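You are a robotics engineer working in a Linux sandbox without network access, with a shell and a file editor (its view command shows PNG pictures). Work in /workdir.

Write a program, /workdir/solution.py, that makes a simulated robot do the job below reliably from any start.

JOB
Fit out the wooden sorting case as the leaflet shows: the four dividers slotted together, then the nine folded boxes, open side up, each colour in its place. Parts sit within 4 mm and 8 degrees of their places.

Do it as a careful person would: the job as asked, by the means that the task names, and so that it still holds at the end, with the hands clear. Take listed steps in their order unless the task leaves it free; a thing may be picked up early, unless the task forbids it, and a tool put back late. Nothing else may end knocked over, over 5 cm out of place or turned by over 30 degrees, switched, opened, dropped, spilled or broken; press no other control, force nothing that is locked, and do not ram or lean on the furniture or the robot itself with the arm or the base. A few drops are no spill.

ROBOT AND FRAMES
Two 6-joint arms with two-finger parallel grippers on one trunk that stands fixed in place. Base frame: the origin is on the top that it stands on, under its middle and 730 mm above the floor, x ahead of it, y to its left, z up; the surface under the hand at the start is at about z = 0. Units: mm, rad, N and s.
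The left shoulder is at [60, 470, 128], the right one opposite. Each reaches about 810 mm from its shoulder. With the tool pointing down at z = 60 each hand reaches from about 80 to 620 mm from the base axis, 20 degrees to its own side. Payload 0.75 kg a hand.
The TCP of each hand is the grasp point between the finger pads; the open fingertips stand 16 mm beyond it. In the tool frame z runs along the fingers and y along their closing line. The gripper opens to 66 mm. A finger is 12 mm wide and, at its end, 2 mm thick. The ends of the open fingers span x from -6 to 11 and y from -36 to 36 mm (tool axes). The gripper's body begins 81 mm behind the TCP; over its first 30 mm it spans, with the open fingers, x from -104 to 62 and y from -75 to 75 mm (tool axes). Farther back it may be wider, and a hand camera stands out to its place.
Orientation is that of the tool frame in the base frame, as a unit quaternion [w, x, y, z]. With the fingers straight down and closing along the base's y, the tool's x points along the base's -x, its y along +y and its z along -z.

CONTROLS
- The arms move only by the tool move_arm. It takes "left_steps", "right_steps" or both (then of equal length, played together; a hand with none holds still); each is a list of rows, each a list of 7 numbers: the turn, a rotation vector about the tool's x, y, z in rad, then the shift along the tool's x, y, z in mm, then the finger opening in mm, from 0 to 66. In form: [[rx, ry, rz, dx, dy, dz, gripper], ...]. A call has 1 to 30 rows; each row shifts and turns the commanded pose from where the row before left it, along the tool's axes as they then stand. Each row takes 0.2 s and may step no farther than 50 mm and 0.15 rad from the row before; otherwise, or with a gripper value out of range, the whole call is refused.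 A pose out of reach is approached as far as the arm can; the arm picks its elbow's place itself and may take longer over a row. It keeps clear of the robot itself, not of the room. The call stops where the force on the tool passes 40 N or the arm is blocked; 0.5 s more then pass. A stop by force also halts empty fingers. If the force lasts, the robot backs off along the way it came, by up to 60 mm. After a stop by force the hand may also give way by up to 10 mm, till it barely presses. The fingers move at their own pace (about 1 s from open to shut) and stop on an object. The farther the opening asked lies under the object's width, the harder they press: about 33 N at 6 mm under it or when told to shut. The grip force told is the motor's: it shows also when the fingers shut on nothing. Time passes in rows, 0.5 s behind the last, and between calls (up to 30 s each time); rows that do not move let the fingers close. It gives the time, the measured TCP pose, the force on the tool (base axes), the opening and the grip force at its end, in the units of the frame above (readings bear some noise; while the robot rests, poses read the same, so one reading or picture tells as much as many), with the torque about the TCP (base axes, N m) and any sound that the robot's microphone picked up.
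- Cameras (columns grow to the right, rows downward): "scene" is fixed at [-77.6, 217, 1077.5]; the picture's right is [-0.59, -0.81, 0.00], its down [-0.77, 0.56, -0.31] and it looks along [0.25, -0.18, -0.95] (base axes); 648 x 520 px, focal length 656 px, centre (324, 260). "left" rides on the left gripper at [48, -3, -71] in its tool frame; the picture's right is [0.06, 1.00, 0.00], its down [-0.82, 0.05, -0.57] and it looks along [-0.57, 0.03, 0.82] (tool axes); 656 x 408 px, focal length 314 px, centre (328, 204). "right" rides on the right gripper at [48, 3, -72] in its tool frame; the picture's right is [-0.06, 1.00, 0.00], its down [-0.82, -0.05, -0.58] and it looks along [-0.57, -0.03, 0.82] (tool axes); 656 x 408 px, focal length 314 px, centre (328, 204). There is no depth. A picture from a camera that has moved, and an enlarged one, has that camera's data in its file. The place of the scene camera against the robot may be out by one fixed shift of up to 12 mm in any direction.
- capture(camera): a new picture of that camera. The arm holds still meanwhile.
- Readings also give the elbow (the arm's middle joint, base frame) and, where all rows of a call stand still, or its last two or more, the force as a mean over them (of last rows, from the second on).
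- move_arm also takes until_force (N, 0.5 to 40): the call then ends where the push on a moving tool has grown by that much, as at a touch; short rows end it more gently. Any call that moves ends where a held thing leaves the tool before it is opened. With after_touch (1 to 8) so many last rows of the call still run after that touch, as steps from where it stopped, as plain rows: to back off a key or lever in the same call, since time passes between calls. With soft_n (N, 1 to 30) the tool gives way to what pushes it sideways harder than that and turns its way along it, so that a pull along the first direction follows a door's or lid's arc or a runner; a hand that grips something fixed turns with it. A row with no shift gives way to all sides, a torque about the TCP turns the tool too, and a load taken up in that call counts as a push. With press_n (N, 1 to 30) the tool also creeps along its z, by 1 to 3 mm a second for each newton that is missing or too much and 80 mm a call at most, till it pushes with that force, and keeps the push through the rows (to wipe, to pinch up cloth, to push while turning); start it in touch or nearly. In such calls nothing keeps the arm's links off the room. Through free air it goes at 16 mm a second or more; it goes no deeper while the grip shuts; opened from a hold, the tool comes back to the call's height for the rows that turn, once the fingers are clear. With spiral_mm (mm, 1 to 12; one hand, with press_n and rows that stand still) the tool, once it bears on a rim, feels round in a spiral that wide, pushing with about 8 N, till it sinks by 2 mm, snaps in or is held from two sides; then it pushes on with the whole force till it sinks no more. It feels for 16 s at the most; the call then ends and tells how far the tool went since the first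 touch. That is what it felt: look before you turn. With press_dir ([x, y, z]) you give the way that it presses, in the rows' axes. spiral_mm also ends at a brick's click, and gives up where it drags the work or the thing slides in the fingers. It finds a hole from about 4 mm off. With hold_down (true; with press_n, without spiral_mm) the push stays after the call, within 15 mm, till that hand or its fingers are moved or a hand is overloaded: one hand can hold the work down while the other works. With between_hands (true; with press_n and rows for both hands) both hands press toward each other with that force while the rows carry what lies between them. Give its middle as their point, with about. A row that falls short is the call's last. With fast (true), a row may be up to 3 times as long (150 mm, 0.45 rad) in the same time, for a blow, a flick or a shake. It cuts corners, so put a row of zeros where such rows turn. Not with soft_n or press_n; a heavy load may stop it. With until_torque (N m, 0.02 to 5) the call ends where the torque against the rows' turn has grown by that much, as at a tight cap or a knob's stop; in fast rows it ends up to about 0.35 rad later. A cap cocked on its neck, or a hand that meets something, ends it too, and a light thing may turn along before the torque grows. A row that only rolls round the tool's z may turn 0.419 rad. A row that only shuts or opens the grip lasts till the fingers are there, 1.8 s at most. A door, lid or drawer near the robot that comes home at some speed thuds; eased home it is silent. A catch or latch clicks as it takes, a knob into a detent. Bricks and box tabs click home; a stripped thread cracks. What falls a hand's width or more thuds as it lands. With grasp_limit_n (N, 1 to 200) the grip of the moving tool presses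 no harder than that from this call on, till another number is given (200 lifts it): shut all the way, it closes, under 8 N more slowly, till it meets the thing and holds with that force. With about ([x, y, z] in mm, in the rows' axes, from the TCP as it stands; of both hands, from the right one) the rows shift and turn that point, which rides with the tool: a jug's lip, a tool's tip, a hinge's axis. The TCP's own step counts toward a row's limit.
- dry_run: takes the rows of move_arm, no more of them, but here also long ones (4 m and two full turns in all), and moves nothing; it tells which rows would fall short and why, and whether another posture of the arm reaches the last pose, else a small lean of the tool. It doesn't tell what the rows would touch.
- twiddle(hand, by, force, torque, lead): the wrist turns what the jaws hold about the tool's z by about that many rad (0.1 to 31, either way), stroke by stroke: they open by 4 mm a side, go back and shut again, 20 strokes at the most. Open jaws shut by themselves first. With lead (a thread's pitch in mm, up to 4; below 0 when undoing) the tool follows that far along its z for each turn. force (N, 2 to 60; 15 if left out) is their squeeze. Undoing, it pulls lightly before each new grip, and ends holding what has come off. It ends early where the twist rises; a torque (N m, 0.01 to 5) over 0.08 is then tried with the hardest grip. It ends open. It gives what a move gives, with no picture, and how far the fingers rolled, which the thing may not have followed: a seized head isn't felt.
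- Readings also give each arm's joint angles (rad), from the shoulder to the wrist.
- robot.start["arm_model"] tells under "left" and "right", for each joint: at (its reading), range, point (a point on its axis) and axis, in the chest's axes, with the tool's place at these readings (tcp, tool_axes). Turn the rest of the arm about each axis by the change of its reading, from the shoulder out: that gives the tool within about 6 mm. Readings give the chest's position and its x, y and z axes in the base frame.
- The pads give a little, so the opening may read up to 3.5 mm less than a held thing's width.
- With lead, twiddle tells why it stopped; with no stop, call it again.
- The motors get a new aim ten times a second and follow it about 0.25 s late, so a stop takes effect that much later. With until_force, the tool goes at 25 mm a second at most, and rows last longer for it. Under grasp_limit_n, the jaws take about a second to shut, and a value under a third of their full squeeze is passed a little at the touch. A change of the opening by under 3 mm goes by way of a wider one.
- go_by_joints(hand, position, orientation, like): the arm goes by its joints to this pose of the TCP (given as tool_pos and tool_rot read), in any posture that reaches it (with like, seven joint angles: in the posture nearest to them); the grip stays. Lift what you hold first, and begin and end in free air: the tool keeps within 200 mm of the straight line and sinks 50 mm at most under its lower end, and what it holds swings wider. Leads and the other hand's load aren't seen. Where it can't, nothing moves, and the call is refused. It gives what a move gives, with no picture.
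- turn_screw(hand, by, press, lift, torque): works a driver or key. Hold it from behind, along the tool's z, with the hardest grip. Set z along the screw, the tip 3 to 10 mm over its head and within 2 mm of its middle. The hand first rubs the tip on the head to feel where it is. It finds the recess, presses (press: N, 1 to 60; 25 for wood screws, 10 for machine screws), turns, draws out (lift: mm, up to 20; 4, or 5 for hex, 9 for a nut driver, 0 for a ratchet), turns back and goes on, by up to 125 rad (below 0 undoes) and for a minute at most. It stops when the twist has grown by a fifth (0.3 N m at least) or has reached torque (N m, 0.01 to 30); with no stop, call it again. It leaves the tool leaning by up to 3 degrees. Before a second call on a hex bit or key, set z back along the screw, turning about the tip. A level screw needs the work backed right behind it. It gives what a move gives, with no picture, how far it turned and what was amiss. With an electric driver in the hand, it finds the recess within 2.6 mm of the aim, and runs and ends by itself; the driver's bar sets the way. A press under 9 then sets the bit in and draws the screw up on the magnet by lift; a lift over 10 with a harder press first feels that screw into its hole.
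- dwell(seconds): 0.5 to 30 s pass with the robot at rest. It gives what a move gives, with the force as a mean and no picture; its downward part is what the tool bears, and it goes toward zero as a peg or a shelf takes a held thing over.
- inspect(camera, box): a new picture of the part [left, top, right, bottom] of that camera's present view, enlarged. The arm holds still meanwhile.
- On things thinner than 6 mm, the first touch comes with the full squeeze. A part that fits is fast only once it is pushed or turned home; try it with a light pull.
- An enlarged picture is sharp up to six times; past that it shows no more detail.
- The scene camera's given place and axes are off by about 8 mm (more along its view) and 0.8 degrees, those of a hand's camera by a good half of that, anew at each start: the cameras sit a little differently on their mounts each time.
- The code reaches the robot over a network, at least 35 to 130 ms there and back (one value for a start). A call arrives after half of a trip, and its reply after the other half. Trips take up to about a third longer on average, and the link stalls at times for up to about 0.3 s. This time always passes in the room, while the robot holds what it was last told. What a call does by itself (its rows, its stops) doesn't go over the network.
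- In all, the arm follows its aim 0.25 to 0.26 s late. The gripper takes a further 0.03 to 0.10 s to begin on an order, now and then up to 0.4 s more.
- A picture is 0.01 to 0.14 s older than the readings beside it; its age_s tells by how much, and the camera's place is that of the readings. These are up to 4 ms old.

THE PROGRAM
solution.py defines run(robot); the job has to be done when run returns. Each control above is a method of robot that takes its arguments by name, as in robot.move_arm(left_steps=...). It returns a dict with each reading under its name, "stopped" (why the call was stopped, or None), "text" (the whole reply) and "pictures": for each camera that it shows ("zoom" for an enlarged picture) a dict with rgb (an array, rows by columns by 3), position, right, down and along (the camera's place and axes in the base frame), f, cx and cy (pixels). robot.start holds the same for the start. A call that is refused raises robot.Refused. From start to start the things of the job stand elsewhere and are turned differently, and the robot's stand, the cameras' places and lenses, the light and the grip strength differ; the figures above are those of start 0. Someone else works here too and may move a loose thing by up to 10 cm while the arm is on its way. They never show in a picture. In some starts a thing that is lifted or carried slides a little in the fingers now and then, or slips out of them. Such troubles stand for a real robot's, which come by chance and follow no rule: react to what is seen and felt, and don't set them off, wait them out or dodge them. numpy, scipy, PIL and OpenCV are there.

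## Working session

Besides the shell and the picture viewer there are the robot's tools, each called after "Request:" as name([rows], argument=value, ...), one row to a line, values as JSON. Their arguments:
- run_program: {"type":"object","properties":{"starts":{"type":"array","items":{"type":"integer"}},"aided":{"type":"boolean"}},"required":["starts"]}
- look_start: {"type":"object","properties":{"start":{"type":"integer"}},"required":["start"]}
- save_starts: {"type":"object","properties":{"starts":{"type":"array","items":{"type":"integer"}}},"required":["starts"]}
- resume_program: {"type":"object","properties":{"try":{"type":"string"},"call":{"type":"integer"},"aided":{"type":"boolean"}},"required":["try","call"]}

Start 0 reads:
time: 0.0
left_tool_pos: [364.1, 203.9, 220.6]
left_tool_rot: [-0.005, 0.002, 1.0, 0.005]
left_wrist_force: [0.2, -0.7, 0.5]
left_wrist_torque: [0.03, 0.02, 0.0]
left_width: 66.1
left_grip_force: 0.1
left_joint angles: [0.719, 0.162, 0.0, 1.388, 0.0, 1.606, 0.714]
left_elbow: [141.1, 399.2, 414.0]
right_tool_pos: [335.1, -110.0, 220.1]
right_tool_rot: [-0.005, -0.003, 1.0, -0.006]
right_wrist_force: [0.5, -0.2, -0.3]
right_wrist_torque: [-0.04, -0.04, -0.04]
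right_width: 66.1
right_grip_force: 0.0
right_joint angles: [0.918, 0.346, 0.0, 1.127, 0.002, 1.686, 0.913]
right_elbow: [156.1, -345.0, 389.9]
chest position: [0.1, 0.1, 128.0]
chest axes: [[1.0, 0.0004, 0.0], [-0.0004, 1.0, 0.0], [0.0, 0.0, 1.0]]
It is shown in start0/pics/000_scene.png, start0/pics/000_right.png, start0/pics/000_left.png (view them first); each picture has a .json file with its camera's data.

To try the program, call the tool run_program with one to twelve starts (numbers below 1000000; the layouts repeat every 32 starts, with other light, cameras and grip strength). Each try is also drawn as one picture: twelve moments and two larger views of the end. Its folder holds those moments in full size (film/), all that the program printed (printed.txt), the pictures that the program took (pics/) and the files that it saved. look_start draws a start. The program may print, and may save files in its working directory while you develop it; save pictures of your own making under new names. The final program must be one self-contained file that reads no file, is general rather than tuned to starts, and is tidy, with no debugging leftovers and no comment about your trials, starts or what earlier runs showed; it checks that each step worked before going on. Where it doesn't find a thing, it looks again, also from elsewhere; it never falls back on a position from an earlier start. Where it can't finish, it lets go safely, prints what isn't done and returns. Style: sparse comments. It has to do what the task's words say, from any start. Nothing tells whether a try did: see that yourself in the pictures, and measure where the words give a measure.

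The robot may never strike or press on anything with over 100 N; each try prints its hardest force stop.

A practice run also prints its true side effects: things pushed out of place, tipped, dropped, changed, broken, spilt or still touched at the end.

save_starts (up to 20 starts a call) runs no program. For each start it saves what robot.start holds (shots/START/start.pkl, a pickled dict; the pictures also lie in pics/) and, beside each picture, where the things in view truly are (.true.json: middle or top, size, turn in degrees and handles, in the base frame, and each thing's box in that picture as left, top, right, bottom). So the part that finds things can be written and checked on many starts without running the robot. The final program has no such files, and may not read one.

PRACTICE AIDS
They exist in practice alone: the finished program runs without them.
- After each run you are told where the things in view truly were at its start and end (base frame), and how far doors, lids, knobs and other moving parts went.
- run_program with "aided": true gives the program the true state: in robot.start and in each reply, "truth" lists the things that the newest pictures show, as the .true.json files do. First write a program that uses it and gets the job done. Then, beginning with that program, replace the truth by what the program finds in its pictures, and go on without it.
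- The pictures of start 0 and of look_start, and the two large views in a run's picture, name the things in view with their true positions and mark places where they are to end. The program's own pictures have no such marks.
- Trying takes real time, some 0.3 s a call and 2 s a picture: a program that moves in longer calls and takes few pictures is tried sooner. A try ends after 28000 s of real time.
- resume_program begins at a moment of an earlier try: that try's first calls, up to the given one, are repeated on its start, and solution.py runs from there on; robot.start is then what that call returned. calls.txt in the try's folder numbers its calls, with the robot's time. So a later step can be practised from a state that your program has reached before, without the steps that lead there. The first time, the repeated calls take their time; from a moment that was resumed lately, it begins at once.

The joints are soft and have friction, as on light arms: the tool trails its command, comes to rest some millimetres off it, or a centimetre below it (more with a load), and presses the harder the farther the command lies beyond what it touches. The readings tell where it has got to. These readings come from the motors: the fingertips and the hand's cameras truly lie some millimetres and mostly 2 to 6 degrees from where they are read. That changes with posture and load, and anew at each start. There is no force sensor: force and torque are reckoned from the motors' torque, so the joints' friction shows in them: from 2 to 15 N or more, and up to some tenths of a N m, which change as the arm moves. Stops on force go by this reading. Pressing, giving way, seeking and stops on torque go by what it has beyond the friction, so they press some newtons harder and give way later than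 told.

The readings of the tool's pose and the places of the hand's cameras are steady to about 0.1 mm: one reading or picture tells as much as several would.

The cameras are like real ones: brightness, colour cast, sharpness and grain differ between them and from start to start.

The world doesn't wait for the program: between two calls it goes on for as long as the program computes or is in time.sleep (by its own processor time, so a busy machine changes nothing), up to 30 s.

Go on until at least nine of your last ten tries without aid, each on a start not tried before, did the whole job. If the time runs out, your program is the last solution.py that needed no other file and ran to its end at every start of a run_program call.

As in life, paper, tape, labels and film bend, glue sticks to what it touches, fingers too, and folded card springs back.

```bash
cd /workdir; ls -laR . | head -50; cat start0/pics/*.json; nproc; free -g; python3 -c "import numpy, scipy, cv2, PIL, sys; print(sys.version, numpy.__version__, scipy.__version__, cv2.__version__, PIL.__version__)"
```

```text
.:
total 16
drwxr-xr-x  4 agent agent 4096 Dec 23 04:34 .
drwxr-xr-x 22 root  root  4096 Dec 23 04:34 ..
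drwxr-xr-x  2 agent agent 4096 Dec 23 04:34 pics
drwxr-xr-x  3 agent agent 4096 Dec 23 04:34 start0

./pics:
total 8
drwxr-xr-x 2 agent agent 4096 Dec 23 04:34 .
drwxr-xr-x 4 agent agent 4096 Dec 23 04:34 ..

./start0:
total 12
drwxr-xr-x 3 agent agent 4096 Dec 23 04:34 .
drwxr-xr-x 4 agent agent 4096 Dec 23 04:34 ..
drwxr-xr-x 2 agent agent 4096 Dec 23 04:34 pics

./start0/pics:
total 1324
drwxr-xr-x 2 agent agent   4096 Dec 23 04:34 .
drwxr-xr-x 3 agent agent   4096 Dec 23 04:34 ..
-rw-r--r-- 1 agent agent    194 Jan  1  1970 000_left.json
-rw-r--r-- 1 agent agent 419291 Jan  1  1970 000_left.png
-rw-r--r-- 1 agent agent    197 Jan  1  1970 000_right.json
-rw-r--r-- 1 agent agent 347984 Jan  1  1970 000_right.png
-rw-r--r-- 1 agent agent    197 Jan  1  1970 000_scene.json
-rw-r--r-- 1 agent agent 564901 Jan  1  1970 000_scene.png
{"position": [317.0, 200.7, 292.2], "right": [-0.0565, 0.9984, 0.0113], "down": [0.8225, 0.0401, 0.5674], "along": [0.566, 0.0414, -0.8234], "f": 313.9, "cx": 328.0, "cy": 204.0, "age_s": 0.026}{"position": [288.1, -106.4, 291.5], "right": [0.0544, 0.9984, -0.0122], "down": [0.822, -0.0378, 0.5682], "along": [0.5669, -0.0409, -0.8227], "f": 313.9, "cx": 328.0, "cy": 204.0, "age_s": 0.048}{"position": [-77.6, 217.0, 1077.5], "right": [-0.5915, -0.8063, 0.0], "down": [-0.7678, 0.5632, -0.3053], "along": [0.2462, -0.1806, -0.9522], "f": 656.3, "cx": 324.0, "cy": 260.0, "age_s": 0.067}2
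               total        used        free      shared  buff/cache   available
Mem:               3           0           3           0           0           3
Swap:              0           0           0
3.13.15 (main, Aug  5 2026, 12:25:43) [GCC 15.3.0] 2.3.5 1.16.1 4.12.0 12.3.0
```

View /workdir/start0/pics/000_scene.png

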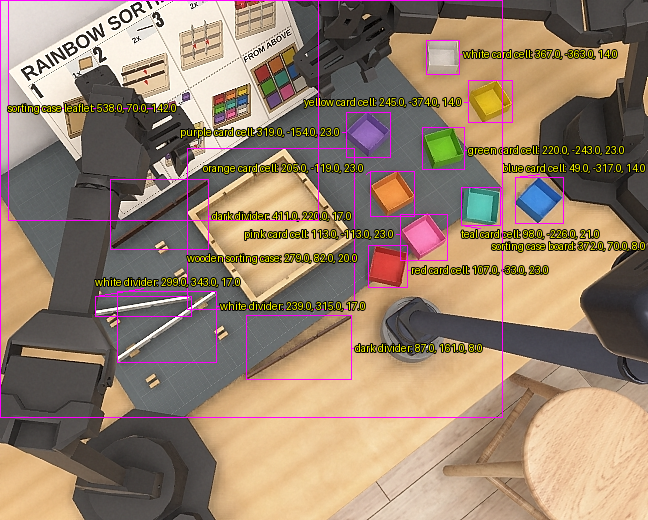

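View /workdir/start0/pics/000_right.png

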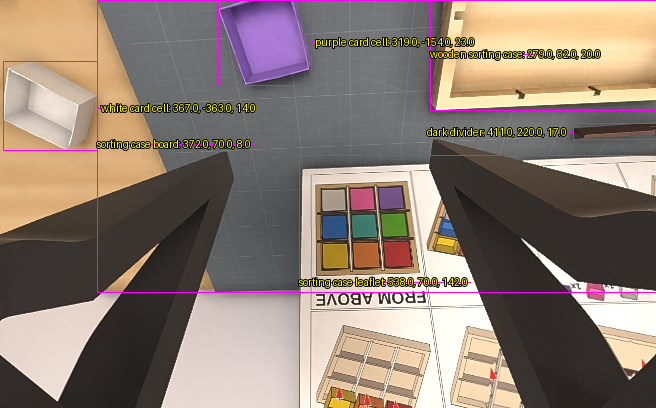

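View /workdir/start0/pics/000_left.png

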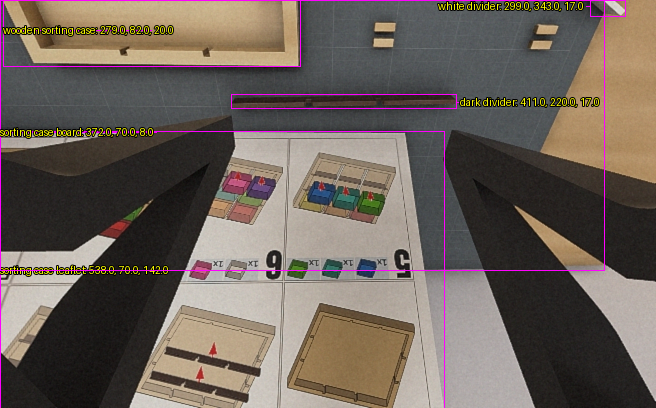

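Request:
save_starts(starts=[0,1,2,3,4,5,6,7,8,9,10,11,12,13,14,15])

```text
shots/0: start.pkl, pics/000_scene.true.json, pics/000_right.true.json, pics/000_left.true.json
shots/1: start.pkl, pics/000_scene.true.json, pics/000_right.true.json, pics/000_left.true.json
shots/2: start.pkl, pics/000_scene.true.json, pics/000_right.true.json, pics/000_left.true.json
shots/3: start.pkl, pics/000_scene.true.json, pics/000_right.true.json, pics/000_left.true.json
shots/4: start.pkl, pics/000_scene.true.json, pics/000_right.true.json, pics/000_left.true.json
shots/5: start.pkl, pics/000_scene.true.json, pics/000_right.true.json, pics/000_left.true.json
shots/6: start.pkl, pics/000_scene.true.json, pics/000_right.true.json, pics/000_left.true.json
shots/7: start.pkl, pics/000_scene.true.json, pics/000_right.true.json, pics/000_left.true.json
shots/8: start.pkl, pics/000_scene.true.json, pics/000_right.true.json, pics/000_left.true.json
shots/9: start.pkl, pics/000_scene.true.json, pics/000_right.true.json, pics/000_left.true.json
shots/10: start.pkl, pics/000_scene.true.json, pics/000_right.true.json, pics/000_left.true.json
shots/11: start.pkl, pics/000_scene.true.json, pics/000_right.true.json, pics/000_left.true.json
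shots/12: start.pkl, pics/000_scene.true.json, pics/000_right.true.json, pics/000_left.true.json
shots/13: start.pkl, pics/000_scene.true.json, pics/000_right.true.json, pics/000_left.true.json
shots/14: start.pkl, pics/000_scene.true.json, pics/000_right.true.json, pics/000_left.true.json
shots/15: start.pkl, pics/000_scene.true.json, pics/000_right.true.json, pics/000_left.true.json
```

Request:
look_start(start=1)

```text
time: 0.0
left_tool_pos: [342.9, 81.7, 219.7]
left_tool_rot: [-0.005, 0.003, 1.0, 0.007]
left_wrist_force: [0.1, 1.0, -0.8]
left_wrist_torque: [-0.04, -0.02, -0.03]
left_width: 66.1
left_grip_force: 0.1
left_joint angles: [0.941, 0.468, 0.0, 0.935, 0.0, 1.758, 0.935]
left_elbow: [171.1, 318.0, 369.0]
right_tool_pos: [412.5, -374.7, 265.1]
right_tool_rot: [-0.007, 0.0, 1.0, -0.002]
right_wrist_force: [-0.5, 0.5, 0.6]
right_wrist_torque: [0.03, -0.01, -0.03]
right_width: 66.1
right_grip_force: 0.1
right_joint angles: [0.264, 0.038, 0.0, 1.401, 0.0, 1.717, 0.264]
right_elbow: [128.0, -451.0, 426.0]
chest position: [-0.0, -0.2, 128.0]
chest axes: [[1.0, 0.0, 0.0], [0.0, 1.0, 0.0], [0.0, 0.0, 1.0]]
pictures: runs/002_start1/pics/000_scene.png, runs/002_start1/pics/000_right.png, runs/002_start1/pics/000_left.png
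```

```bash
cd /workdir; ls -R shots/0; cat shots/0/pics/000_scene.true.json; echo; python3 -c "
import pickle
d=pickle.load(open('shots/0/start.pkl','rb'))
for k,v in d.items():
    if k!='pictures': print(k, repr(v))
for k,v in d['pictures'].items(): print(k, {a:(b if a!='rgb' else b.shape) for a,b in v.items()})
"
```

```text
shots/0:
pics
start.pkl

shots/0/pics:
000_left.json
000_left.png
000_left.true.json
000_right.json
000_right.png
000_right.true.json
000_scene.json
000_scene.png
000_scene.true.json
{"time_s": 0.0, "things": [{"name": "wooden sorting case", "centre": [279.0, 82.0, 20.0], "size": [200.0, 200.0, 22.0], "yaw": -90.0, "tilt": 0, "foot_top_z": [9.0, 31.0], "box": [187, 148, 354, 309]}, {"name": "dark divider", "centre": [87.0, 161.0, 8.0], "size": [193.0, 4.0, 16.0], "yaw": -96.0, "tilt": 0, "foot_top_z": [0.0, 16.0], "box": [246, 315, 351, 379]}, {"name": "dark divider", "centre": [411.0, 220.0, 17.0], "size": [193.0, 4.0, 16.0], "yaw": 92.0, "tilt": 0, "foot_top_z": [9.0, 25.0], "box": [110, 179, 208, 249]}, {"name": "white divider", "centre": [239.0, 315.0, 17.0], "size": [187.0, 4.0, 16.0], "yaw": -90.0, "tilt": 0, "foot_top_z": [9.0, 25.0], "box": [117, 291, 216, 362]}, {"name": "white divider", "centre": [299.0, 343.0, 17.0], "size": [187.0, 4.0, 16.0], "yaw": 63.0, "tilt": 0, "foot_top_z": [9.0, 25.0], "box": [95, 296, 191, 316]}, {"name": "red card cell", "centre": [107.0, -33.0, 23.0], "size": [53.0, 53.0, 27.0], "yaw": -49.0, "tilt": 0, "foot_top_z": [9.0, 36.0], "box": [368, 245, 407, 287]}, {"name": "orange card cell", "centre": [205.0, -119.0, 23.0], "size": [53.0, 53.0, 27.0], "yaw": -95.0, "tilt": 0, "foot_top_z": [9.0, 36.0], "box": [370, 171, 414, 216]}, {"name": "yellow card cell", "centre": [245.0, -374.0, 14.0], "size": [53.0, 53.0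, 27.0], "yaw": -10.0, "tilt": 0, "foot_top_z": [0.0, 27.0], "box": [468, 80, 512, 122]}, {"name": "green card cell", "centre": [220.0, -243.0, 23.0], "size": [53.0, 53.0, 27.0], "yaw": -109.0, "tilt": 0, "foot_top_z": [9.0, 36.0], "box": [422, 127, 464, 169]}, {"name": "teal card cell", "centre": [98.0, -226.0, 21.0], "size": [53.0, 53.0, 27.0], "yaw": 136.0, "tilt": 13, "foot_top_z": [0.0, 43.0], "box": [461, 187, 500, 225]}, {"name": "blue card cell", "centre": [49.0, -317.0, 14.0], "size": [53.0, 53.0, 27.0], "yaw": -82.0, "tilt": 0, "foot_top_z": [0.0, 27.0], "box": [515, 177, 563, 223]}, {"name": "purple card cell", "centre": [319.0, -154.0, 23.0], "size": [53.0, 53.0, 27.0], "yaw": -80.0, "tilt": 0, "foot_top_z": [9.0, 36.0], "box": [346, 112, 390, 157]}, {"name": "pink card cell", "centre": [113.0, -113.0, 23.0], "size": [53.0, 53.0, 27.0], "yaw": -93.0, "tilt": 0, "foot_top_z": [9.0, 36.0], "box": [400, 214, 447, 260]}, {"name": "white card cell", "centre": [367.0, -363.0, 14.0], "size": [53.0, 53.0, 27.0], "yaw": 142.0, "tilt": 0, "foot_top_z": [0.0, 27.0], "box": [426, 40, 459, 74]}, {"name": "sorting case leaflet", "centre": [538.0, 70.0, 142.0], "size": [420.0, 193.0, 265.0], "yaw": -90.0, "tilt": 0, "foot_top_z": [9.0, 274.0], "box": [8, 0, 318, 220]}, {"name": "sorting case board", "centre": [372.0, 70.0, 8.0], "size": [710.0, 535.0, 15.0], "yaw": -90.0, "tilt": 0, "foot_top_z": [0.0, 15.0], "box": [0, 0, 502, 417]}]}
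stopped None
text 'time: 0.0\nleft_tool_pos: [364.1, 203.9, 220.6]\nleft_tool_rot: [-0.005, 0.002, 1.0, 0.005]\nleft_wrist_force: [0.2, -0.7, 0.5]\nleft_wrist_torque: [0.03, 0.02, 0.0]\nleft_width: 66.1\nleft_grip_force: 0.1\nleft_joint angles: [0.719, 0.162, 0.0, 1.388, 0.0, 1.606, 0.714]\nleft_elbow: [141.1, 399.2, 414.0]\nright_tool_pos: [335.1, -110.0, 220.1]\nright_tool_rot: [-0.005, -0.003, 1.0, -0.006]\nright_wrist_force: [0.5, -0.2, -0.3]\nright_wrist_torque: [-0.04, -0.04, -0.04]\nright_width: 66.1\nright_grip_force: 0.0\nright_joint angles: [0.918, 0.346, 0.0, 1.127, 0.002, 1.686, 0.913]\nright_elbow: [156.1, -345.0, 389.9]\nchest position: [0.1, 0.1, 128.0]\nchest axes: [[1.0, 0.0004, 0.0], [-0.0004, 1.0, 0.0], [0.0, 0.0, 1.0]]'
time 0.0
left_tool_pos [364.1, 203.9, 220.6]
left_tool_rot [-0.005, 0.002, 1.0, 0.005]
left_wrist_force [0.2, -0.7, 0.5]
left_wrist_torque [0.03, 0.02, 0.0]
left_width 66.1
left_grip_force 0.1
left_joint angles [0.719, 0.162, 0.0, 1.388, 0.0, 1.606, 0.714]
left_elbow [141.1, 399.2, 414.0]
right_tool_pos [335.1, -110.0, 220.1]
right_tool_rot [-0.005, -0.003, 1.0, -0.006]
right_wrist_force [0.5, -0.2, -0.3]
right_wrist_torque [-0.04, -0.04, -0.04]
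right_width 66.1
right_grip_force 0.0
right_joint angles [0.918, 0.346, 0.0, 1.127, 0.002, 1.686, 0.913]
right_elbow [156.1, -345.0, 389.9]
chest position [0.1, 0.1, 128.0]
chest axes [[1.0, 0.0004, 0.0], [-0.0004, 1.0, 0.0], [0.0, 0.0, 1.0]]
arm_model {'left': {'at': [0.71942, 0.16266, 0.0, 1.38806, 0.00017, 1.6064, 0.71419], 'range': [[-3.05433, 3.05433], [-1.81514, 1.22173], [0.0, 0.0], [0.03491, 3.10669], [-3.05433, 3.05433], [-1.8326, 2.19911], [-3.05433, 3.05433]], 'point': [[60.0, 470.0, -48.0], [60.0, 470.0, 0.0], [60.0, 470.0, 0.0], [140.8, 399.2, 286.4], [291.2, 267.5, 290.4], [366.4, 201.6, 292.4], [365.1, 202.7, 187.7]], 'axis': [[0.0, 0.0, -1.0], [0.659, 0.7522, 0.0], [0.0, 0.0, 0.0], [0.659, 0.7522, 0.0], [-0.752, 0.6588, -0.02], [0.659, 0.7522, -0.0002], [0.0118, -0.0101, 0.9999]], 'slides': [False, False, False, False, False, False, False], 'tcp': [364.1, 203.6, 92.7], 'tool_axes': [[-0.9999, 0.0044, 0.0111], [0.0045, 0.9999, 0.0101], [-0.011, 0.0101, -0.9999]]}, 'right': {'at': [0.91787, 0.34488, 0.0, 1.12783, 0.00105, 1.68512, 0.91281], 'range': [[-3.05433, 3.05433], [-1.81514, 1.22173], [0.0, 0.0], [0.03491, 3.10669], [-3.05433, 3.05433], [-1.8326, 2.19911], [-3.05433, 3.05433]], 'point': [[60.0, -470.0, -48.0], [60.0, -470.0, 0.0], [60.0, -470.0, 0.0], [155.7, -344.9, 262.2], [276.6, -186.8, 281.8], [337.1, -107.8, 291.6], [335.9, -109.1, 186.9]], 'axis': [[0.0, 0.0, 1.0], [-0.7943, 0.6076, 0.0], [0.0, 0.0, 0.0], [-0.7943, 0.6076, 0.0], [0.6047, 0.7904, 0.0979], [-0.7943, 0.6075, 0.001], [-0.0107, -0.0123, -0.9999]], 'slides': [False, False, False, False, False, False, False], 'tcp': [335.0, -110.3, 91.9], 'tool_axes': [[-0.9999, -0.0043, 0.0099], [-0.0044, 0.9999, -0.0123], [-0.0099, -0.0123, -0.9999]]}}
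scene {'position': array([ -77.6,  217. , 1077.5]), 'right': array([-0.5915, -0.8063,  0.    ]), 'down': array([-0.7678,  0.5632, -0.3053]), 'along': array([ 0.2462, -0.1806, -0.9522]), 'f': 656.3, 'cx': 324.0, 'cy': 260.0, 'age_s': 0.067, 'rgb': (520, 648, 3)}
right {'position': array([ 288.1, -106.4,  291.5]), 'right': array([ 0.0544,  0.9984, -0.0122]), 'down': array([ 0.822 , -0.0378,  0.5682]), 'along': array([ 0.5669, -0.0409, -0.8227]), 'f': 313.9, 'cx': 328.0, 'cy': 204.0, 'age_s': 0.048, 'rgb': (408, 656, 3)}
left {'position': array([317. , 200.7, 292.2]), 'right': array([-0.0565,  0.9984,  0.0113]), 'down': array([0.8225, 0.0401, 0.5674]), 'along': array([ 0.566 ,  0.0414, -0.8234]), 'f': 313.9, 'cx': 328.0, 'cy': 204.0, 'age_s': 0.026, 'rgb': (408, 656, 3)}
```

View /workdir/runs/002_start1/pics/000_scene.png

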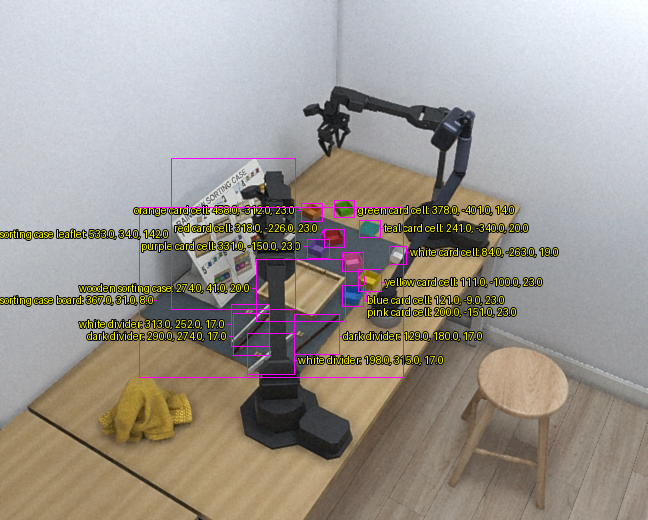

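Request:
save_starts(starts=[16,17,18,19,20,21,22,23,24,25,26,27,28,29,30,31])

```text
shots/16: start.pkl, pics/000_scene.true.json, pics/000_right.true.json, pics/000_left.true.json
shots/17: start.pkl, pics/000_scene.true.json, pics/000_right.true.json, pics/000_left.true.json
shots/18: start.pkl, pics/000_scene.true.json, pics/000_right.true.json, pics/000_left.true.json
shots/19: start.pkl, pics/000_scene.true.json, pics/000_right.true.json, pics/000_left.true.json
shots/20: start.pkl, pics/000_scene.true.json, pics/000_right.true.json, pics/000_left.true.json
shots/21: start.pkl, pics/000_scene.true.json, pics/000_right.true.json, pics/000_left.true.json
shots/22: start.pkl, pics/000_scene.true.json, pics/000_right.true.json, pics/000_left.true.json
shots/23: start.pkl, pics/000_scene.true.json, pics/000_right.true.json, pics/000_left.true.json
shots/24: start.pkl, pics/000_scene.true.json, pics/000_right.true.json, pics/000_left.true.json
shots/25: start.pkl, pics/000_scene.true.json, pics/000_right.true.json, pics/000_left.true.json
shots/26: start.pkl, pics/000_scene.true.json, pics/000_right.true.json, pics/000_left.true.json
shots/27: start.pkl, pics/000_scene.true.json, pics/000_right.true.json, pics/000_left.true.json
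shots/28: start.pkl, pics/000_scene.true.json, pics/000_right.true.json, pics/000_left.true.json
shots/29: start.pkl, pics/000_scene.true.json, pics/000_right.true.json, pics/000_left.true.json
shots/30: start.pkl, pics/000_scene.true.json, pics/000_right.true.json, pics/000_left.true.json
shots/31: start.pkl, pics/000_scene.true.json, pics/000_right.true.json, pics/000_left.true.json
```

```bash
cd /workdir; mkdir -p v; cat > mont.py <<'E'
import pickle,sys,numpy as np,cv2
from PIL import Image
def mont(ims,cols):
    h=max(i.shape[0] for i in ims); w=max(i.shape[1] for i in ims)
    rows=(len(ims)+cols-1)//cols
    o=np.zeros((rows*h,cols*w,3),np.uint8)
    for k,i in enumerate(ims):
        o[k//cols*h:k//cols*h+i.shape[0],k%cols*w:k%cols*w+i.shape[1]]=i
    return o
if __name__=='__main__':
    for g in range(0,16,6):
        ims=[pickle.load(open(f'shots/{s}/start.pkl','rb'))['pictures']['scene']['rgb'] for s in range(g,min(g+6,16))]
        Image.fromarray(mont(ims,3)).save(f'v/scene{g}.png')
E
python3 mont.py; python3 -c "
import pickle,numpy as np
np.set_printoptions(precision=2,suppress=True)
for s in range(16):
    d=pickle.load(open(f'shots/{s}/start.pkl','rb'))
    p=d['pictures']['scene']; print(s,p['position'],p['along'],p['f'],p['rgb'].shape,d['pictures']['left']['f'],d['pictures']['left']['rgb'].shape,d['left_tool_pos'],d['right_tool_pos'],d['chest position'],d['arm_model']['left']['point'][1])
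"
```

```text
0 [ -77.6  217.  1077.5] [ 0.25 -0.18 -0.95] 656.3 (520, 648, 3) 313.9 (408, 656, 3) [364.1, 203.9, 220.6] [335.1, -110.0, 220.1] [0.1, 0.1, 128.0] [60.0, 470.0, 0.0]
1 [-646.6 1432.3 1532.8] [ 0.41 -0.66 -0.63] 714.3 (520, 648, 3) 313.9 (408, 656, 3) [342.9, 81.7, 219.7] [412.5, -374.7, 265.1] [-0.0, -0.2, 128.0] [60.0, 470.0, 0.0]
2 [-196.    48.4 1440.1] [ 0.31 -0.   -0.95] 714.3 (520, 648, 3) 313.9 (408, 656, 3) [321.1, 146.2, 267.3] [356.9, -215.2, 221.3] [-0.1, -0.1, 128.1] [60.0, 470.0, 0.0]
3 [-179.5 -243.7 1434.7] [ 0.29  0.11 -0.95] 714.3 (520, 648, 3) 313.9 (408, 656, 3) [287.7, 14.7, 220.3] [334.7, -249.3, 264.7] [-0.1, -0.0, 127.9] [60.0, 470.0, 0.0]
4 [  50.3  138.6 1080.6] [ 0.2  -0.06 -0.98] 562.4 (520, 648, 3) 313.9 (408, 656, 3) [322.5, 141.8, 219.9] [320.4, -147.2, 242.0] [0.0, 0.1, 127.8] [60.0, 470.0, 0.0]
5 [  -0.8  182.  1178.8] [ 0.27 -0.16 -0.95] 582.8 (520, 648, 3) 313.9 (408, 656, 3) [395.3, 470.1, 203.3] [301.3, -290.8, 336.1] [-0.1, 0.0, 128.1] [60.0, 470.0, 0.0]
6 [  -6.4  -52.9 1047.4] [ 0.22 -0.02 -0.97] 567.2 (520, 648, 3) 313.9 (408, 656, 3) [287.5, 17.8, 219.0] [308.3, -342.4, 264.8] [0.1, -0.1, 128.0] [60.0, 470.0, 0.0]
7 [-58.2 602.  932.8] [ 0.34 -0.55 -0.76] 549.5 (520, 648, 3) 313.9 (408, 656, 3) [395.5, 469.5, 203.3] [288.5, -302.5, 344.8] [-0.1, 0.0, 128.1] [60.0, 470.0, 0.0]
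8 [ -71.5  191.5 1057.4] [ 0.32 -0.18 -0.93] 629.0 (520, 648, 3) 313.9 (408, 656, 3) [277.7, 78.2, 276.3] [312.4, -165.8, 284.1] [0.1, 0.1, 127.8] [60.0, 470.0, 0.0]
9 [  25.9  102.7 1122. ] [ 0.23 -0.05 -0.97] 663.1 (520, 648, 3) 313.9 (408, 656, 3) [349.3, 51.2, 220.1] [303.2, -181.6, 287.0] [-0.2, -0.0, 128.0] [60.0, 470.0, 0.0]
10 [-232.7   40.7 1366.5] [ 0.36 -0.03 -0.93] 714.3 (520, 648, 3) 313.9 (408, 656, 3) [336.2, 106.4, 246.7] [325.1, -136.0, 221.4] [-0.1, -0.1, 128.0] [60.0, 470.0, 0.0]
11 [-196.6  233.3 1401.2] [ 0.3  -0.13 -0.95] 714.3 (520, 648, 3) 313.9 (408, 656, 3) [348.7, 53.7, 220.2] [274.7, -223.3, 317.6] [-0.1, 0.2, 128.1] [60.0, 470.0, 0.0]
12 [-109.   297.3 1396. ] [ 0.28 -0.19 -0.94] 714.3 (520, 648, 3) 313.9 (408, 656, 3) [372.2, 188.7, 220.8] [323.7, -139.2, 219.8] [0.1, -0.1, 128.0] [60.0, 470.0, 0.0]
13 [ -88.7  -41.6 1404.2] [ 0.26  0.05 -0.96] 714.3 (520, 648, 3) 313.9 (408, 656, 3) [321.3, 145.2, 220.2] [316.0, -156.7, 220.5] [0.1, -0.0, 128.1] [60.0, 470.0, 0.0]
14 [-130.8  328.1 1429.9] [ 0.27 -0.17 -0.95] 714.3 (520, 648, 3) 313.9 (408, 656, 3) [313.8, 161.1, 249.3] [320.1, -147.9, 220.7] [-0.0, 0.0, 128.1] [60.0, 470.0, 0.0]
15 [-173.7  119.  1415.7] [ 0.26 -0.04 -0.96] 714.3 (520, 648, 3) 313.9 (408, 656, 3) [304.3, 179.6, 261.6] [280.4, -66.6, 266.0] [0.2, -0.1, 128.1] [60.0, 470.0, 0.0]
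```

View /workdir/v/scene0.png

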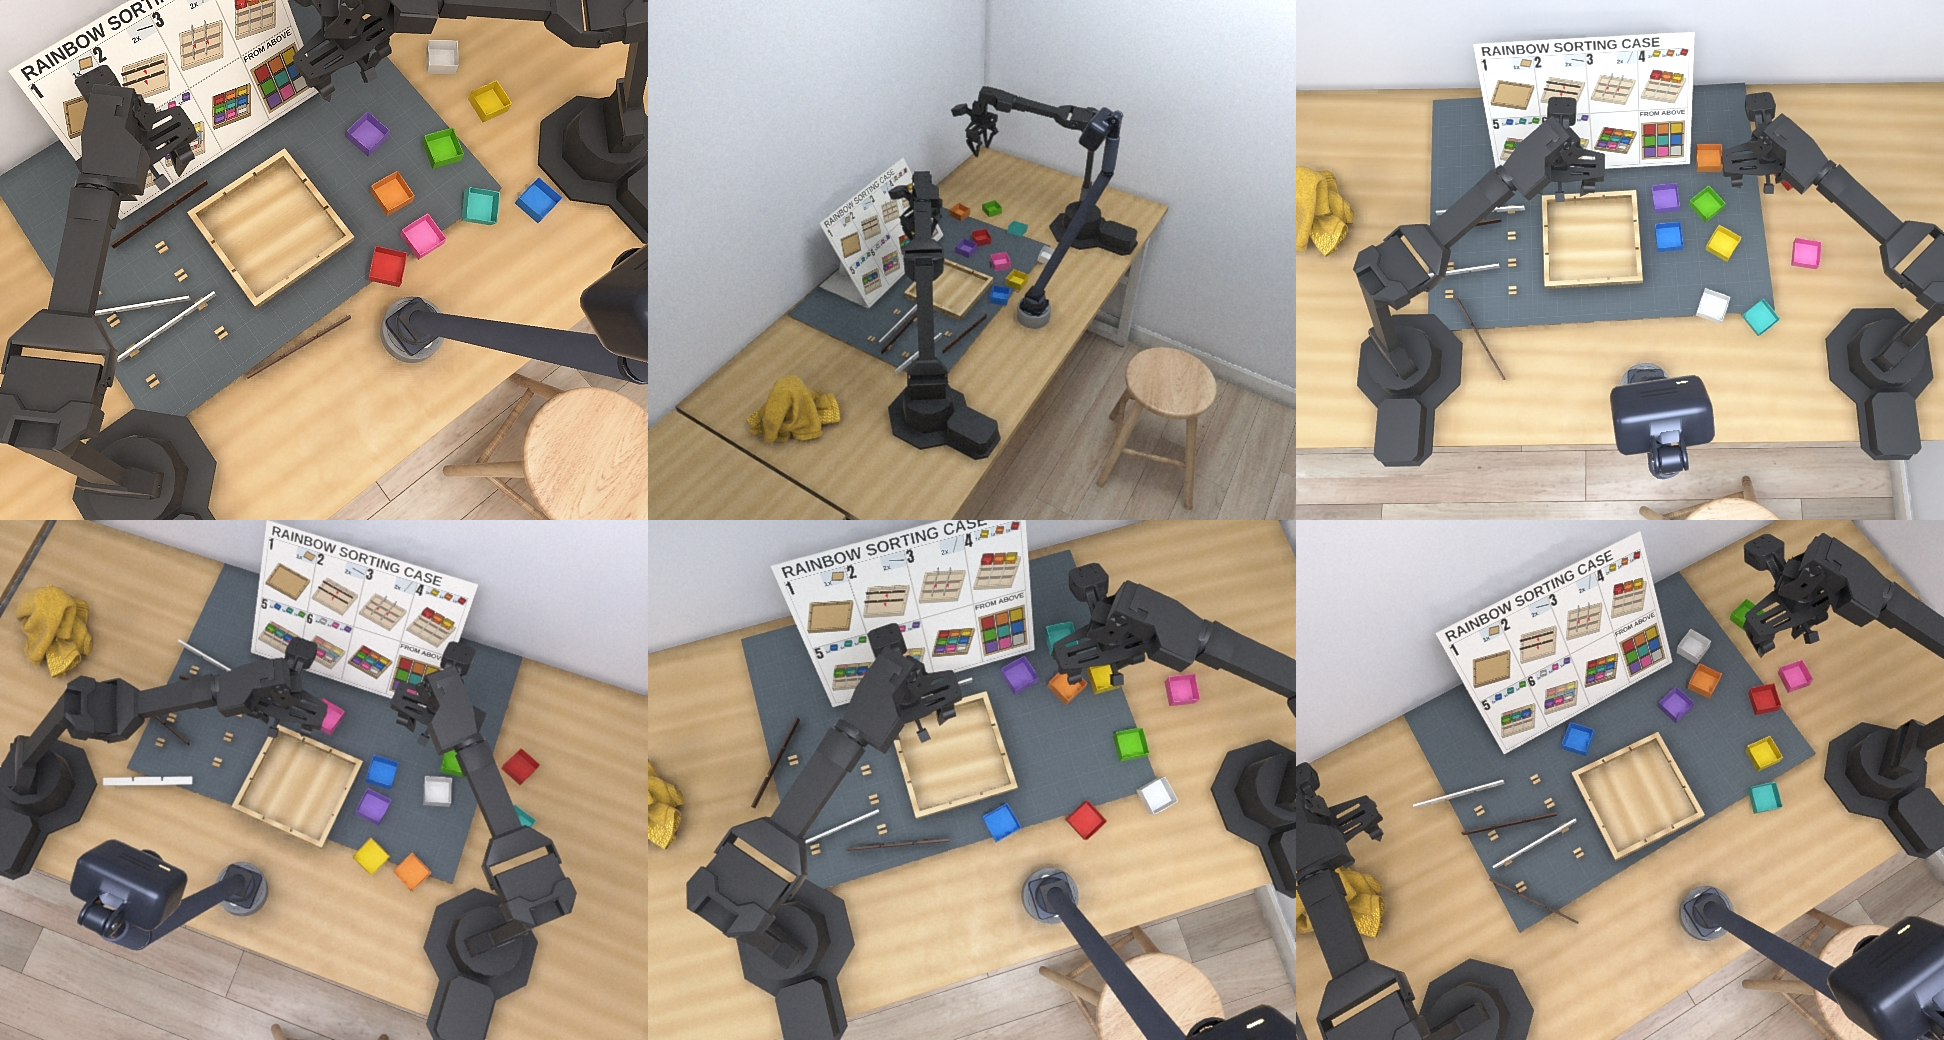

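```bash
cd /workdir; cat > tab.py <<'E'
import json,pickle,numpy as np
np.set_printoptions(precision=2,suppress=True)
for s in range(32):
    th={}
    for c in ('scene','left','right'):
        for t in json.load(open(f'shots/{s}/pics/000_{c}.true.json'))['things']:
            th[(t['name'],tuple(t['centre']))]=t
    d=pickle.load(open(f'shots/{s}/start.pkl','rb'));p=d['pictures']['scene']
    print('==',s,p['position'],p['f'],d['arm_model']['left']['point'][1],d['arm_model']['right']['point'][1])
    o=[]
    for t in th.values():
        n=t['name'].replace(' card cell','').replace(' divider','D').replace('sorting case ','').replace('wooden sorting case','case')
        o.append(f"{n}({t['centre'][0]:.0f},{t['centre'][1]:.0f},{t['centre'][2]:.0f};{t['yaw']:.0f}"+(f" T{t['tilt']}" if t['tilt'] else '')+")"+(str(t['size']) if n in('case',) and t['size']!=[200,200,22] else ''))
    print(' '.join(o))
E
python3 tab.py
```

```text
== 0 [ -77.6  217.  1077.5] 656.3 [60.0, 470.0, 0.0] [60.0, -470.0, 0.0]
case(279,82,20;-90) darkD(87,161,8;-96) darkD(411,220,17;92) whiteD(239,315,17;-90) whiteD(299,343,17;63) red(107,-33,23;-49) orange(205,-119,23;-95) yellow(245,-374,14;-10) green(220,-243,23;-109) teal(98,-226,21;136 T13) blue(49,-317,14;-82) purple(319,-154,23;-80) pink(113,-113,23;-93) white(367,-363,14;142) leaflet(538,70,142;-90) board(372,70,8;-90)
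== 1 [-646.6 1432.3 1532.8] 714.3 [60.0, 470.0, 0.0] [60.0, -470.0, 0.0]
case(274,41,20;-89) darkD(129,180,17;-99) darkD(290,274,17;-89) whiteD(313,252,17;-91) whiteD(198,315,17;82) red(318,-226,23;-131) orange(458,-312,23;-98) yellow(111,-100,23;-180) green(378,-401,14;-31) teal(241,-340,20;-175 T14) blue(121,-9,23;-161) purple(331,-150,23;0) pink(200,-151,23;135) white(84,-263,19;96 T11) board(367,31,8;-89) leaflet(533,34,142;-89)
== 2 [-196.    48.4 1440.1] 714.3 [60.0, 470.0, 0.0] [60.0, -470.0, 0.0]
case(317,106,20;-87) darkD(109,330,15;32 T5) darkD(347,393,17;99) whiteD(248,390,17;-82) whiteD(385,342,17;-87) red(465,-327,14;-55) orange(499,-150,23;180) yellow(302,-169,23;-122) green(390,-140,23;128) teal(143,-236,20;38 T10) blue(318,-57,23;-85) purple(406,-52,23;-84) pink(280,-343,14;-10) white(167,-141,23;159) board(410,98,8;-87) leaflet(576,106,142;-87)
== 3 [-179.5 -243.7 1434.7] 714.3 [60.0, 470.0, 0.0] [60.0, -470.0, 0.0]
case(238,-27,20;-5) darkD(279,312,17;-110) darkD(389,206,17;-86) whiteD(441,246,17;78) whiteD(143,271,9;-70 T100) red(436,-446,14;64) orange(146,-301,21;152 T13) yellow(148,-216,21;66 T13) green(399,-316,23;96) teal(315,-470,14;-19) blue(323,-180,23;-88) purple(246,-187,23;173) pink(400,-31,23;167) white(322,-299,23;-74) board(422,-30,8;-90) leaflet(588,-30,142;-90)
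== 4 [  50.3  138.6 1080.6] 562.4 [60.0, 470.0, 0.0] [60.0, -470.0, 0.0]
case(308,96,20;-90) darkD(170,242,17;79) darkD(391,427,17;140) whiteD(231,353,17;-83) whiteD(441,109,17;-88) red(113,-110,19;26 T9) orange(379,-162,23;-64) yellow(374,-239,23;-1) green(227,-242,23;174) teal(475,-182,23;85) blue(153,45,23;13) purple(425,-77,23;104) pink(306,-382,14;-100) white(119,-257,20;102 T11) board(401,85,8;-90) leaflet(567,85,142;-90)
== 5 [  -0.8  182.  1178.8] 582.8 [60.0, 470.0, 0.0] [60.0, -470.0, 0.0]
case(270,-12,20;-4) darkD(192,272,17;-146) darkD(352,240,17;71) whiteD(289,215,17;-90) whiteD(461,299,17;-105) red(310,-358,23;-109) orange(413,-272,23;-59) yellow(209,-284,23;-6) green(504,-449,14;16) teal(130,-232,19;161 T9) blue(437,31,23;-139) purple(397,-188,23;-166) pink(323,-452,14;-10) white(496,-298,23;114) board(422,-30,8;-90)
== 6 [  -6.4  -52.9 1047.4] 567.2 [60.0, 470.0, 0.0] [60.0, -470.0, 0.0]
case(277,57,20;-90) darkD(84,260,15;150 T5) darkD(299,290,17;-90) whiteD(239,290,17;-90) whiteD(429,338,17;15) red(230,-234,23;-9) orange(372,-398,14;-116) yellow(167,-159,23;87) green(323,-218,23;52) teal(247,-425,14;116) blue(91,-133,21;81 T15) purple(336,-105,23;-165) pink(93,-249,22;-68 T14) white(349,-306,23;138) board(369,44,8;-90) leaflet(535,43,142;-90)
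== 7 [-58.2 602.  932.8] 549.5 [60.0, 470.0, 0.0] [60.0, -470.0, 0.0]
case(353,-13,20;-88) darkD(347,201,17;179) darkD(113,213,9;127 T95) whiteD(147,34,17;-98) whiteD(408,317,17;67) red(311,-243,23;-86) orange(482,-429,14;-47) yellow(168,-112,23;-175) green(197,-256,23;128) teal(371,-465,14;81) blue(310,-159,23;-87) purple(398,-158,23;-86) pink(281,-444,14;-67) white(426,-239,23;75)
== 8 [ -71.5  191.5 1057.4] 629.0 [60.0, 470.0, 0.0] [60.0, -470.0, 0.0]
case(328,2,20;-91) darkD(132,200,15;1 T4) darkD(304,224,17;177) whiteD(469,284,17;-155) whiteD(174,318,17;100) red(214,-227,23;-144) orange(402,-329,23;-95) yellow(305,-468,14;149) green(392,-250,23;177) teal(75,-303,14;75) blue(493,-302,23;-76) purple(415,-150,23;85) pink(156,18,23;-75) white(305,-252,23;-166) board(420,-12,8;-91) leaflet(586,-15,142;-91)
== 9 [  25.9  102.7 1122. ] 663.1 [60.0, 470.0, 0.0] [60.0, -470.0, 0.0]
case(341,-5,20;173) darkD(204,288,17;-135) darkD(410,385,17;-93) whiteD(289,315,17;-90) whiteD(447,359,17;96) red(502,-246,23;-78) orange(360,-253,23;73) yellow(177,58,23;-107) green(411,-164,23;-87) teal(266,-165,23;-114) blue(146,-209,21;73 T13) purple(494,-377,14;68) pink(379,-366,14;-33) white(148,-356,14;-29) board(422,70,8;-90) leaflet(588,70,142;-90)
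== 10 [-232.7   40.7 1366.5] 714.3 [60.0, 470.0, 0.0] [60.0, -470.0, 0.0]
case(367,76,20;0) darkD(197,270,17;-67) darkD(324,302,17;-83) whiteD(291,313,17;-90) whiteD(451,380,17;133) red(251,-93,23;148) orange(478,-184,23;-91) yellow(406,-103,23;-167) green(182,44,23;23) teal(149,-117,21;-170 T15) blue(139,-197,20;111 T11) purple(305,-263,23;-51) pink(393,-266,23;-62) white(156,-340,14;41) board(424,68,8;-90) leaflet(590,68,142;-90)
== 11 [-196.6  233.3 1401.2] 714.3 [60.0, 470.0, 0.0] [60.0, -470.0, 0.0]
case(249,32,20;-13) darkD(147,303,17;-107) darkD(15,245,8;-91) whiteD(239,265,17;-90) whiteD(417,335,17;99) red(308,-428,14;-48) orange(388,-296,23;69) yellow(292,-210,23;-161) green(407,-417,14;-133) teal(209,-223,23;18) blue(272,-130,23;-88) purple(375,-189,23;24) pink(80,-293,19;-102 T10) white(190,-312,23;-83) board(372,20,8;-90) leaflet(538,20,142;-90)
== 12 [-109.   297.3 1396. ] 714.3 [60.0, 470.0, 0.0] [60.0, -470.0, 0.0]
case(329,82,20;-90) darkD(163,211,17;-171) darkD(349,315,17;-90) whiteD(289,315,17;-90) whiteD(178,372,17;-103) red(164,-148,23;12) orange(409,-162,23;93) yellow(250,-141,23;75) green(226,-297,20;28 T12) teal(376,-69,23;-88) blue(148,-32,21;80 T16) purple(494,-350,14;124) pink(137,-269,20;38 T10) white(314,-267,23;-137) board(422,70,8;-90) leaflet(588,70,142;-90)
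== 13 [ -88.7  -41.6 1404.2] 714.3 [60.0, 470.0, 0.0] [60.0, -470.0, 0.0]
case(331,85,20;-90) darkD(412,376,17;90) darkD(328,364,17;87) whiteD(291,318,17;-90) whiteD(192,283,17;-99) red(169,-348,14;116) orange(398,-174,23;-13) yellow(129,-152,19;28 T9) green(167,-238,23;-98) teal(248,-145,23;-51) blue(164,97,23;-14) purple(311,-375,14;-7) pink(498,-270,23;-47) white(323,-245,23;-88) board(423,73,8;-90) leaflet(589,72,142;-90)
== 14 [-130.8  328.1 1429.9] 714.3 [60.0, 470.0, 0.0] [60.0, -470.0, 0.0]
case(313,91,20;-92) darkD(221,327,17;-92) darkD(122,262,14;-60 T7) whiteD(316,381,17;92) whiteD(463,389,17;-72) red(372,-95,23;74) orange(158,-281,20;180 T15) yellow(213,-67,23;-90) green(463,-189,23;60) teal(106,-165,19;-124 T9) blue(195,-354,14;8) purple(393,-365,14;-169) pink(280,-69,23;178) white(378,-235,23;3) board(405,77,8;-92) leaflet(571,71,142;-92)
== 15 [-173.7  119.  1415.7] 714.3 [60.0, 470.0, 0.0] [60.0, -470.0, 0.0]
case(321,99,20;-88) darkD(198,297,17;92) darkD(228,408,17;-79) whiteD(123,281,15;-119 T4) whiteD(442,353,17;-19) red(513,-229,23;-177) orange(365,-147,23;-165) yellow(280,-63,23;-155) green(240,-289,19;164 T11) teal(158,26,23;-71) blue(277,-143,23;180) purple(408,-61,23;-85) pink(191,-170,23;0) white(414,-254,23;-145) board(414,90,8;-88) leaflet(580,95,142;-88)
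== 16 [-139.2  233.4 1416. ] 714.3 [60.0, 470.0, 0.0] [60.0, -470.0, 0.0]
case(319,90,20;-89) darkD(263,312,17;-109) darkD(364,411,17;-93) whiteD(109,275,2;-101 T90) whiteD(394,325,17;-89) red(124,-94,19;57 T9) orange(334,-343,14;124) yellow(304,-165,23;177) green(499,-265,23;-58) teal(409,-133,23;-124) blue(494,-185,23;-171) purple(276,-70,23;-174) pink(158,-187,23;170) white(209,-390,14;102) board(412,80,8;-89) leaflet(578,84,142;-89)
== 17 [-164.1  166.5 1053.7] 651.5 [60.0, 470.0, 0.0] [60.0, -470.0, 0.0]
case(313,102,20;-89) darkD(356,418,17;-94) darkD(331,335,17;-89) whiteD(158,141,17;-114) whiteD(391,336,17;-89) red(226,-137,23;27) orange(122,-234,19;-3 T11) yellow(172,-17,23;-95) green(398,-143,23;-86) teal(253,-294,19;137 T8) blue(308,-60,23;-87) purple(462,-275,20;168 T13) pink(345,-376,14;90) white(495,-188,23;172) board(406,91,8;-89) leaflet(572,93,142;-89)
== 18 [ -11.7  124.6 1073.2] 456.1 [60.0, 470.0, 0.0] [60.0, -470.0, 0.0]
case(323,-14,20;-90) darkD(176,225,17;-22) darkD(343,219,17;-90) whiteD(213,313,17;-161) whiteD(443,275,17;-82) red(144,-185,22;128 T14) orange(504,-295,23;-13) yellow(157,31,23;85) green(237,-436,14;-1) teal(128,-262,19;-179 T12) blue(427,-344,23;-72) purple(437,-168,23;175) pink(393,-253,23;-18) white(324,-389,21;73 T14) board(415,-26,8;-90) leaflet(582,-26,142;-90)
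== 19 [-173.1  -92.5 1024.6] 574.3 [60.0, 470.0, 0.0] [60.0, -470.0, 0.0]
case(260,46,20;-94) darkD(258,341,17;83) darkD(406,210,17;80) whiteD(218,327,17;90) whiteD(314,311,17;65) red(112,45,23;89) orange(364,-335,21;-88 T17) yellow(83,159,21;160 T13) green(347,-254,23;-104) teal(161,-255,23;-11) blue(178,-149,23;-73) purple(330,-121,23;-91) pink(83,-194,23;-171) white(231,-283,23;-92) leaflet(517,16,142;-94) board(351,28,8;-94)
== 20 [-308.3  847.4 1535.4] 714.3 [60.0, 470.0, 0.0] [60.0, -470.0, 0.0]
case(320,87,20;-90) darkD(219,319,17;-90) darkD(339,320,17;-90) whiteD(447,391,17;158) whiteD(88,210,8;-57) red(170,57,23;-80) orange(148,-64,23;24) yellow(239,-348,14;-111) green(413,-171,23;179) teal(280,-234,23;76) blue(132,-169,20;174 T13) purple(188,-247,23;-111) pink(279,-110,23;-147) white(374,-326,14;-16) board(412,75,8;-90) leaflet(578,75,142;-90)
== 21 [ -47.1  171.9 1080.4] 546.0 [60.0, 470.0, 0.0] [60.0, -470.0, 0.0]
case(360,77,20;-179) darkD(168,88,17;108) darkD(349,315,17;-90) whiteD(207,346,17;-148) whiteD(388,394,17;-100) red(238,-214,23;-74) orange(400,-346,14;123) yellow(406,-162,23;21) green(491,-299,20;-59 T11) teal(184,-302,20;-109 T11) blue(156,-218,23;22) purple(292,-77,23;-15) pink(319,-320,14;89) white(119,-132,14;-73) board(422,70,8;-90) leaflet(588,70,142;-90)
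== 22 [ -93.4   43.5 1118.4] 575.5 [60.0, 470.0, 0.0] [60.0, -470.0, 0.0]
case(318,-11,20;-90) darkD(163,276,17;-34) darkD(339,222,17;-90) whiteD(182,20,17;-98) whiteD(426,234,17;81) red(51,-164,14;-56) orange(199,-269,23;-173) yellow(155,-144,23;53) green(384,-452,14;-12) teal(100,-317,14;-2) blue(307,-233,23;43) purple(265,-486,14;160) pink(276,-339,23;80) white(471,-293,23;12)
== 23 [ -25.   385.3 1121.3] 558.2 [60.0, 470.0, 0.0] [60.0, -470.0, 0.0]
case(309,205,20;-92) darkD(197,507,17;-63) darkD(336,438,17;-92) whiteD(294,505,17;-102) whiteD(441,476,17;36) red(402,-45,23;-154) orange(268,-234,14;148) yellow(177,59,23;38) green(478,-136,23;58) teal(75,-175,14;-91) blue(240,-36,23;9) purple(385,41,23;-89) pink(416,-266,14;-25) white(143,-31,23;-15) board(401,191,8;-92) leaflet(567,186,142;-92)
== 24 [-88.6   6.5 626.8] 305.8 [60.0, 470.0, 0.0] [60.0, -470.0, 0.0]
case(186,34,20;91) darkD(114,258,17;-106) darkD(278,260,17;-89) whiteD(243,335,17;86) whiteD(201,310,17;92) red(276,-243,23;9) orange(182,-334,23;119) yellow(352,-209,23;-14) green(346,-55,23;-73) teal(433,-258,23;-166) blue(430,-345,21;-114 T13) purple(246,-119,23;-7) pink(194,-213,23;-120) white(287,-317,23;-86) leaflet(520,18,142;-89) board(354,16,8;-89)
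== 25 [  41.8  215.9 1120.2] 568.9 [60.0, 470.0, 0.0] [60.0, -470.0, 0.0]
case(241,186,20;174) darkD(202,520,17;101) darkD(324,477,17;77) whiteD(284,428,17;-89) whiteD(434,453,17;-88) red(136,-100,19;171 T11) orange(273,-252,14;-167) yellow(234,33,23;-87) green(480,-144,23;-145) teal(179,-250,14;-111) blue(331,-48,23;-111) purple(432,1,23;-131) pink(448,-228,14;-83) white(148,26,21;-84 T17) board(419,185,8;-89) leaflet(585,187,142;-89)
== 26 [ -38.5  152.  1070.9] 555.1 [60.0, 470.0, 0.0] [60.0, -470.0, 0.0]
case(327,52,20;-90) darkD(249,321,17;91) darkD(345,285,17;-90) whiteD(175,265,17;-105) whiteD(405,285,17;-90) red(396,-302,23;-132) orange(405,-409,14;-156) yellow(145,18,21;-81 T15) green(322,-210,23;47) teal(196,-274,23;-97) blue(358,-97,23;57) purple(215,-104,23;111) pink(226,-188,23;1) white(501,-284,23;84) board(420,40,8;-90) leaflet(586,42,142;-90)
== 27 [-120.    24.8 1082.3] 695.7 [60.0, 470.0, 0.0] [60.0, -470.0, 0.0]
case(329,82,20;-90) darkD(169,303,17;33) darkD(349,315,17;-90) whiteD(237,208,17;-178) whiteD(468,330,17;-91) red(343,-170,23;-27) orange(428,-212,23;106) yellow(190,-75,23;-113) green(228,-354,14;-45) teal(143,-229,20;-169 T13) blue(442,-91,23;47) purple(172,41,23;172) pink(238,-239,23;-21) white(417,-348,14;102) board(422,70,8;-90) leaflet(588,70,142;-90)
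== 28 [  23.3  148.2 1147.7] 581.6 [60.0, 470.0, 0.0] [60.0, -470.0, 0.0]
case(315,96,20;-92) darkD(224,333,17;-92) darkD(308,421,17;89) whiteD(284,331,17;-92) whiteD(404,326,17;-92) red(261,-78,23;139) orange(45,-251,14;-43) yellow(158,-66,23;2) green(206,-332,14;120) teal(174,-180,23;20) blue(460,-269,23;-43) purple(173,149,23;87) pink(169,13,23;177) white(305,-298,19;39 T8) board(407,81,8;-92) leaflet(573,74,142;-92)
== 29 [-153.1   25.3 1473.3] 714.3 [60.0, 470.0, 0.0] [60.0, -470.0, 0.0]
case(330,194,20;-96) darkD(206,482,17;-66) darkD(455,479,17;-91) whiteD(283,442,17;-92) whiteD(403,437,17;-92) red(434,-250,14;-57) orange(225,-257,14;-166) yellow(304,-15,23;41) green(120,-44,21;-169 T15) teal(107,-145,19;-170 T14) blue(165,292,23;158) purple(406,28,23;-63) pink(312,-105,23;-78) white(441,-144,23;173) board(405,192,8;-92) leaflet(571,185,142;-92)
== 30 [ -30.9 -114.  1108.6] 714.3 [60.0, 470.0, 0.0] [60.0, -470.0, 0.0]
case(300,58,20;-89) darkD(246,377,17;-111) darkD(318,291,17;-89) whiteD(99,210,14;-122 T7) whiteD(378,292,17;-89) red(250,-175,23;157) orange(369,-391,14;99) yellow(132,-133,23;170) green(116,-278,20;-14 T12) teal(466,-256,23;-28) blue(127,77,23;151) purple(396,-163,23;-107) pink(224,-254,23;174) white(284,-334,19;146 T9) board(393,47,8;-89) leaflet(559,49,142;-89)
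== 31 [-343.5 1248.2 1168.8] 714.3 [60.0, 470.0, 0.0] [60.0, -470.0, 0.0]
case(280,-18,20;-90) darkD(135,274,17;93) darkD(330,257,17;105) whiteD(415,169,17;93) whiteD(239,215,17;65) red(111,-183,23;-77) orange(399,-415,19;-49 T8) yellow(206,-184,23;1) green(442,-314,23;-177) teal(263,-444,14;-104) blue(113,50,23;153) purple(298,-227,23;-150) pink(190,-298,23;135) white(341,-316,23;-153) board(372,-30,8;-90) leaflet(538,-30,142;-90)
```

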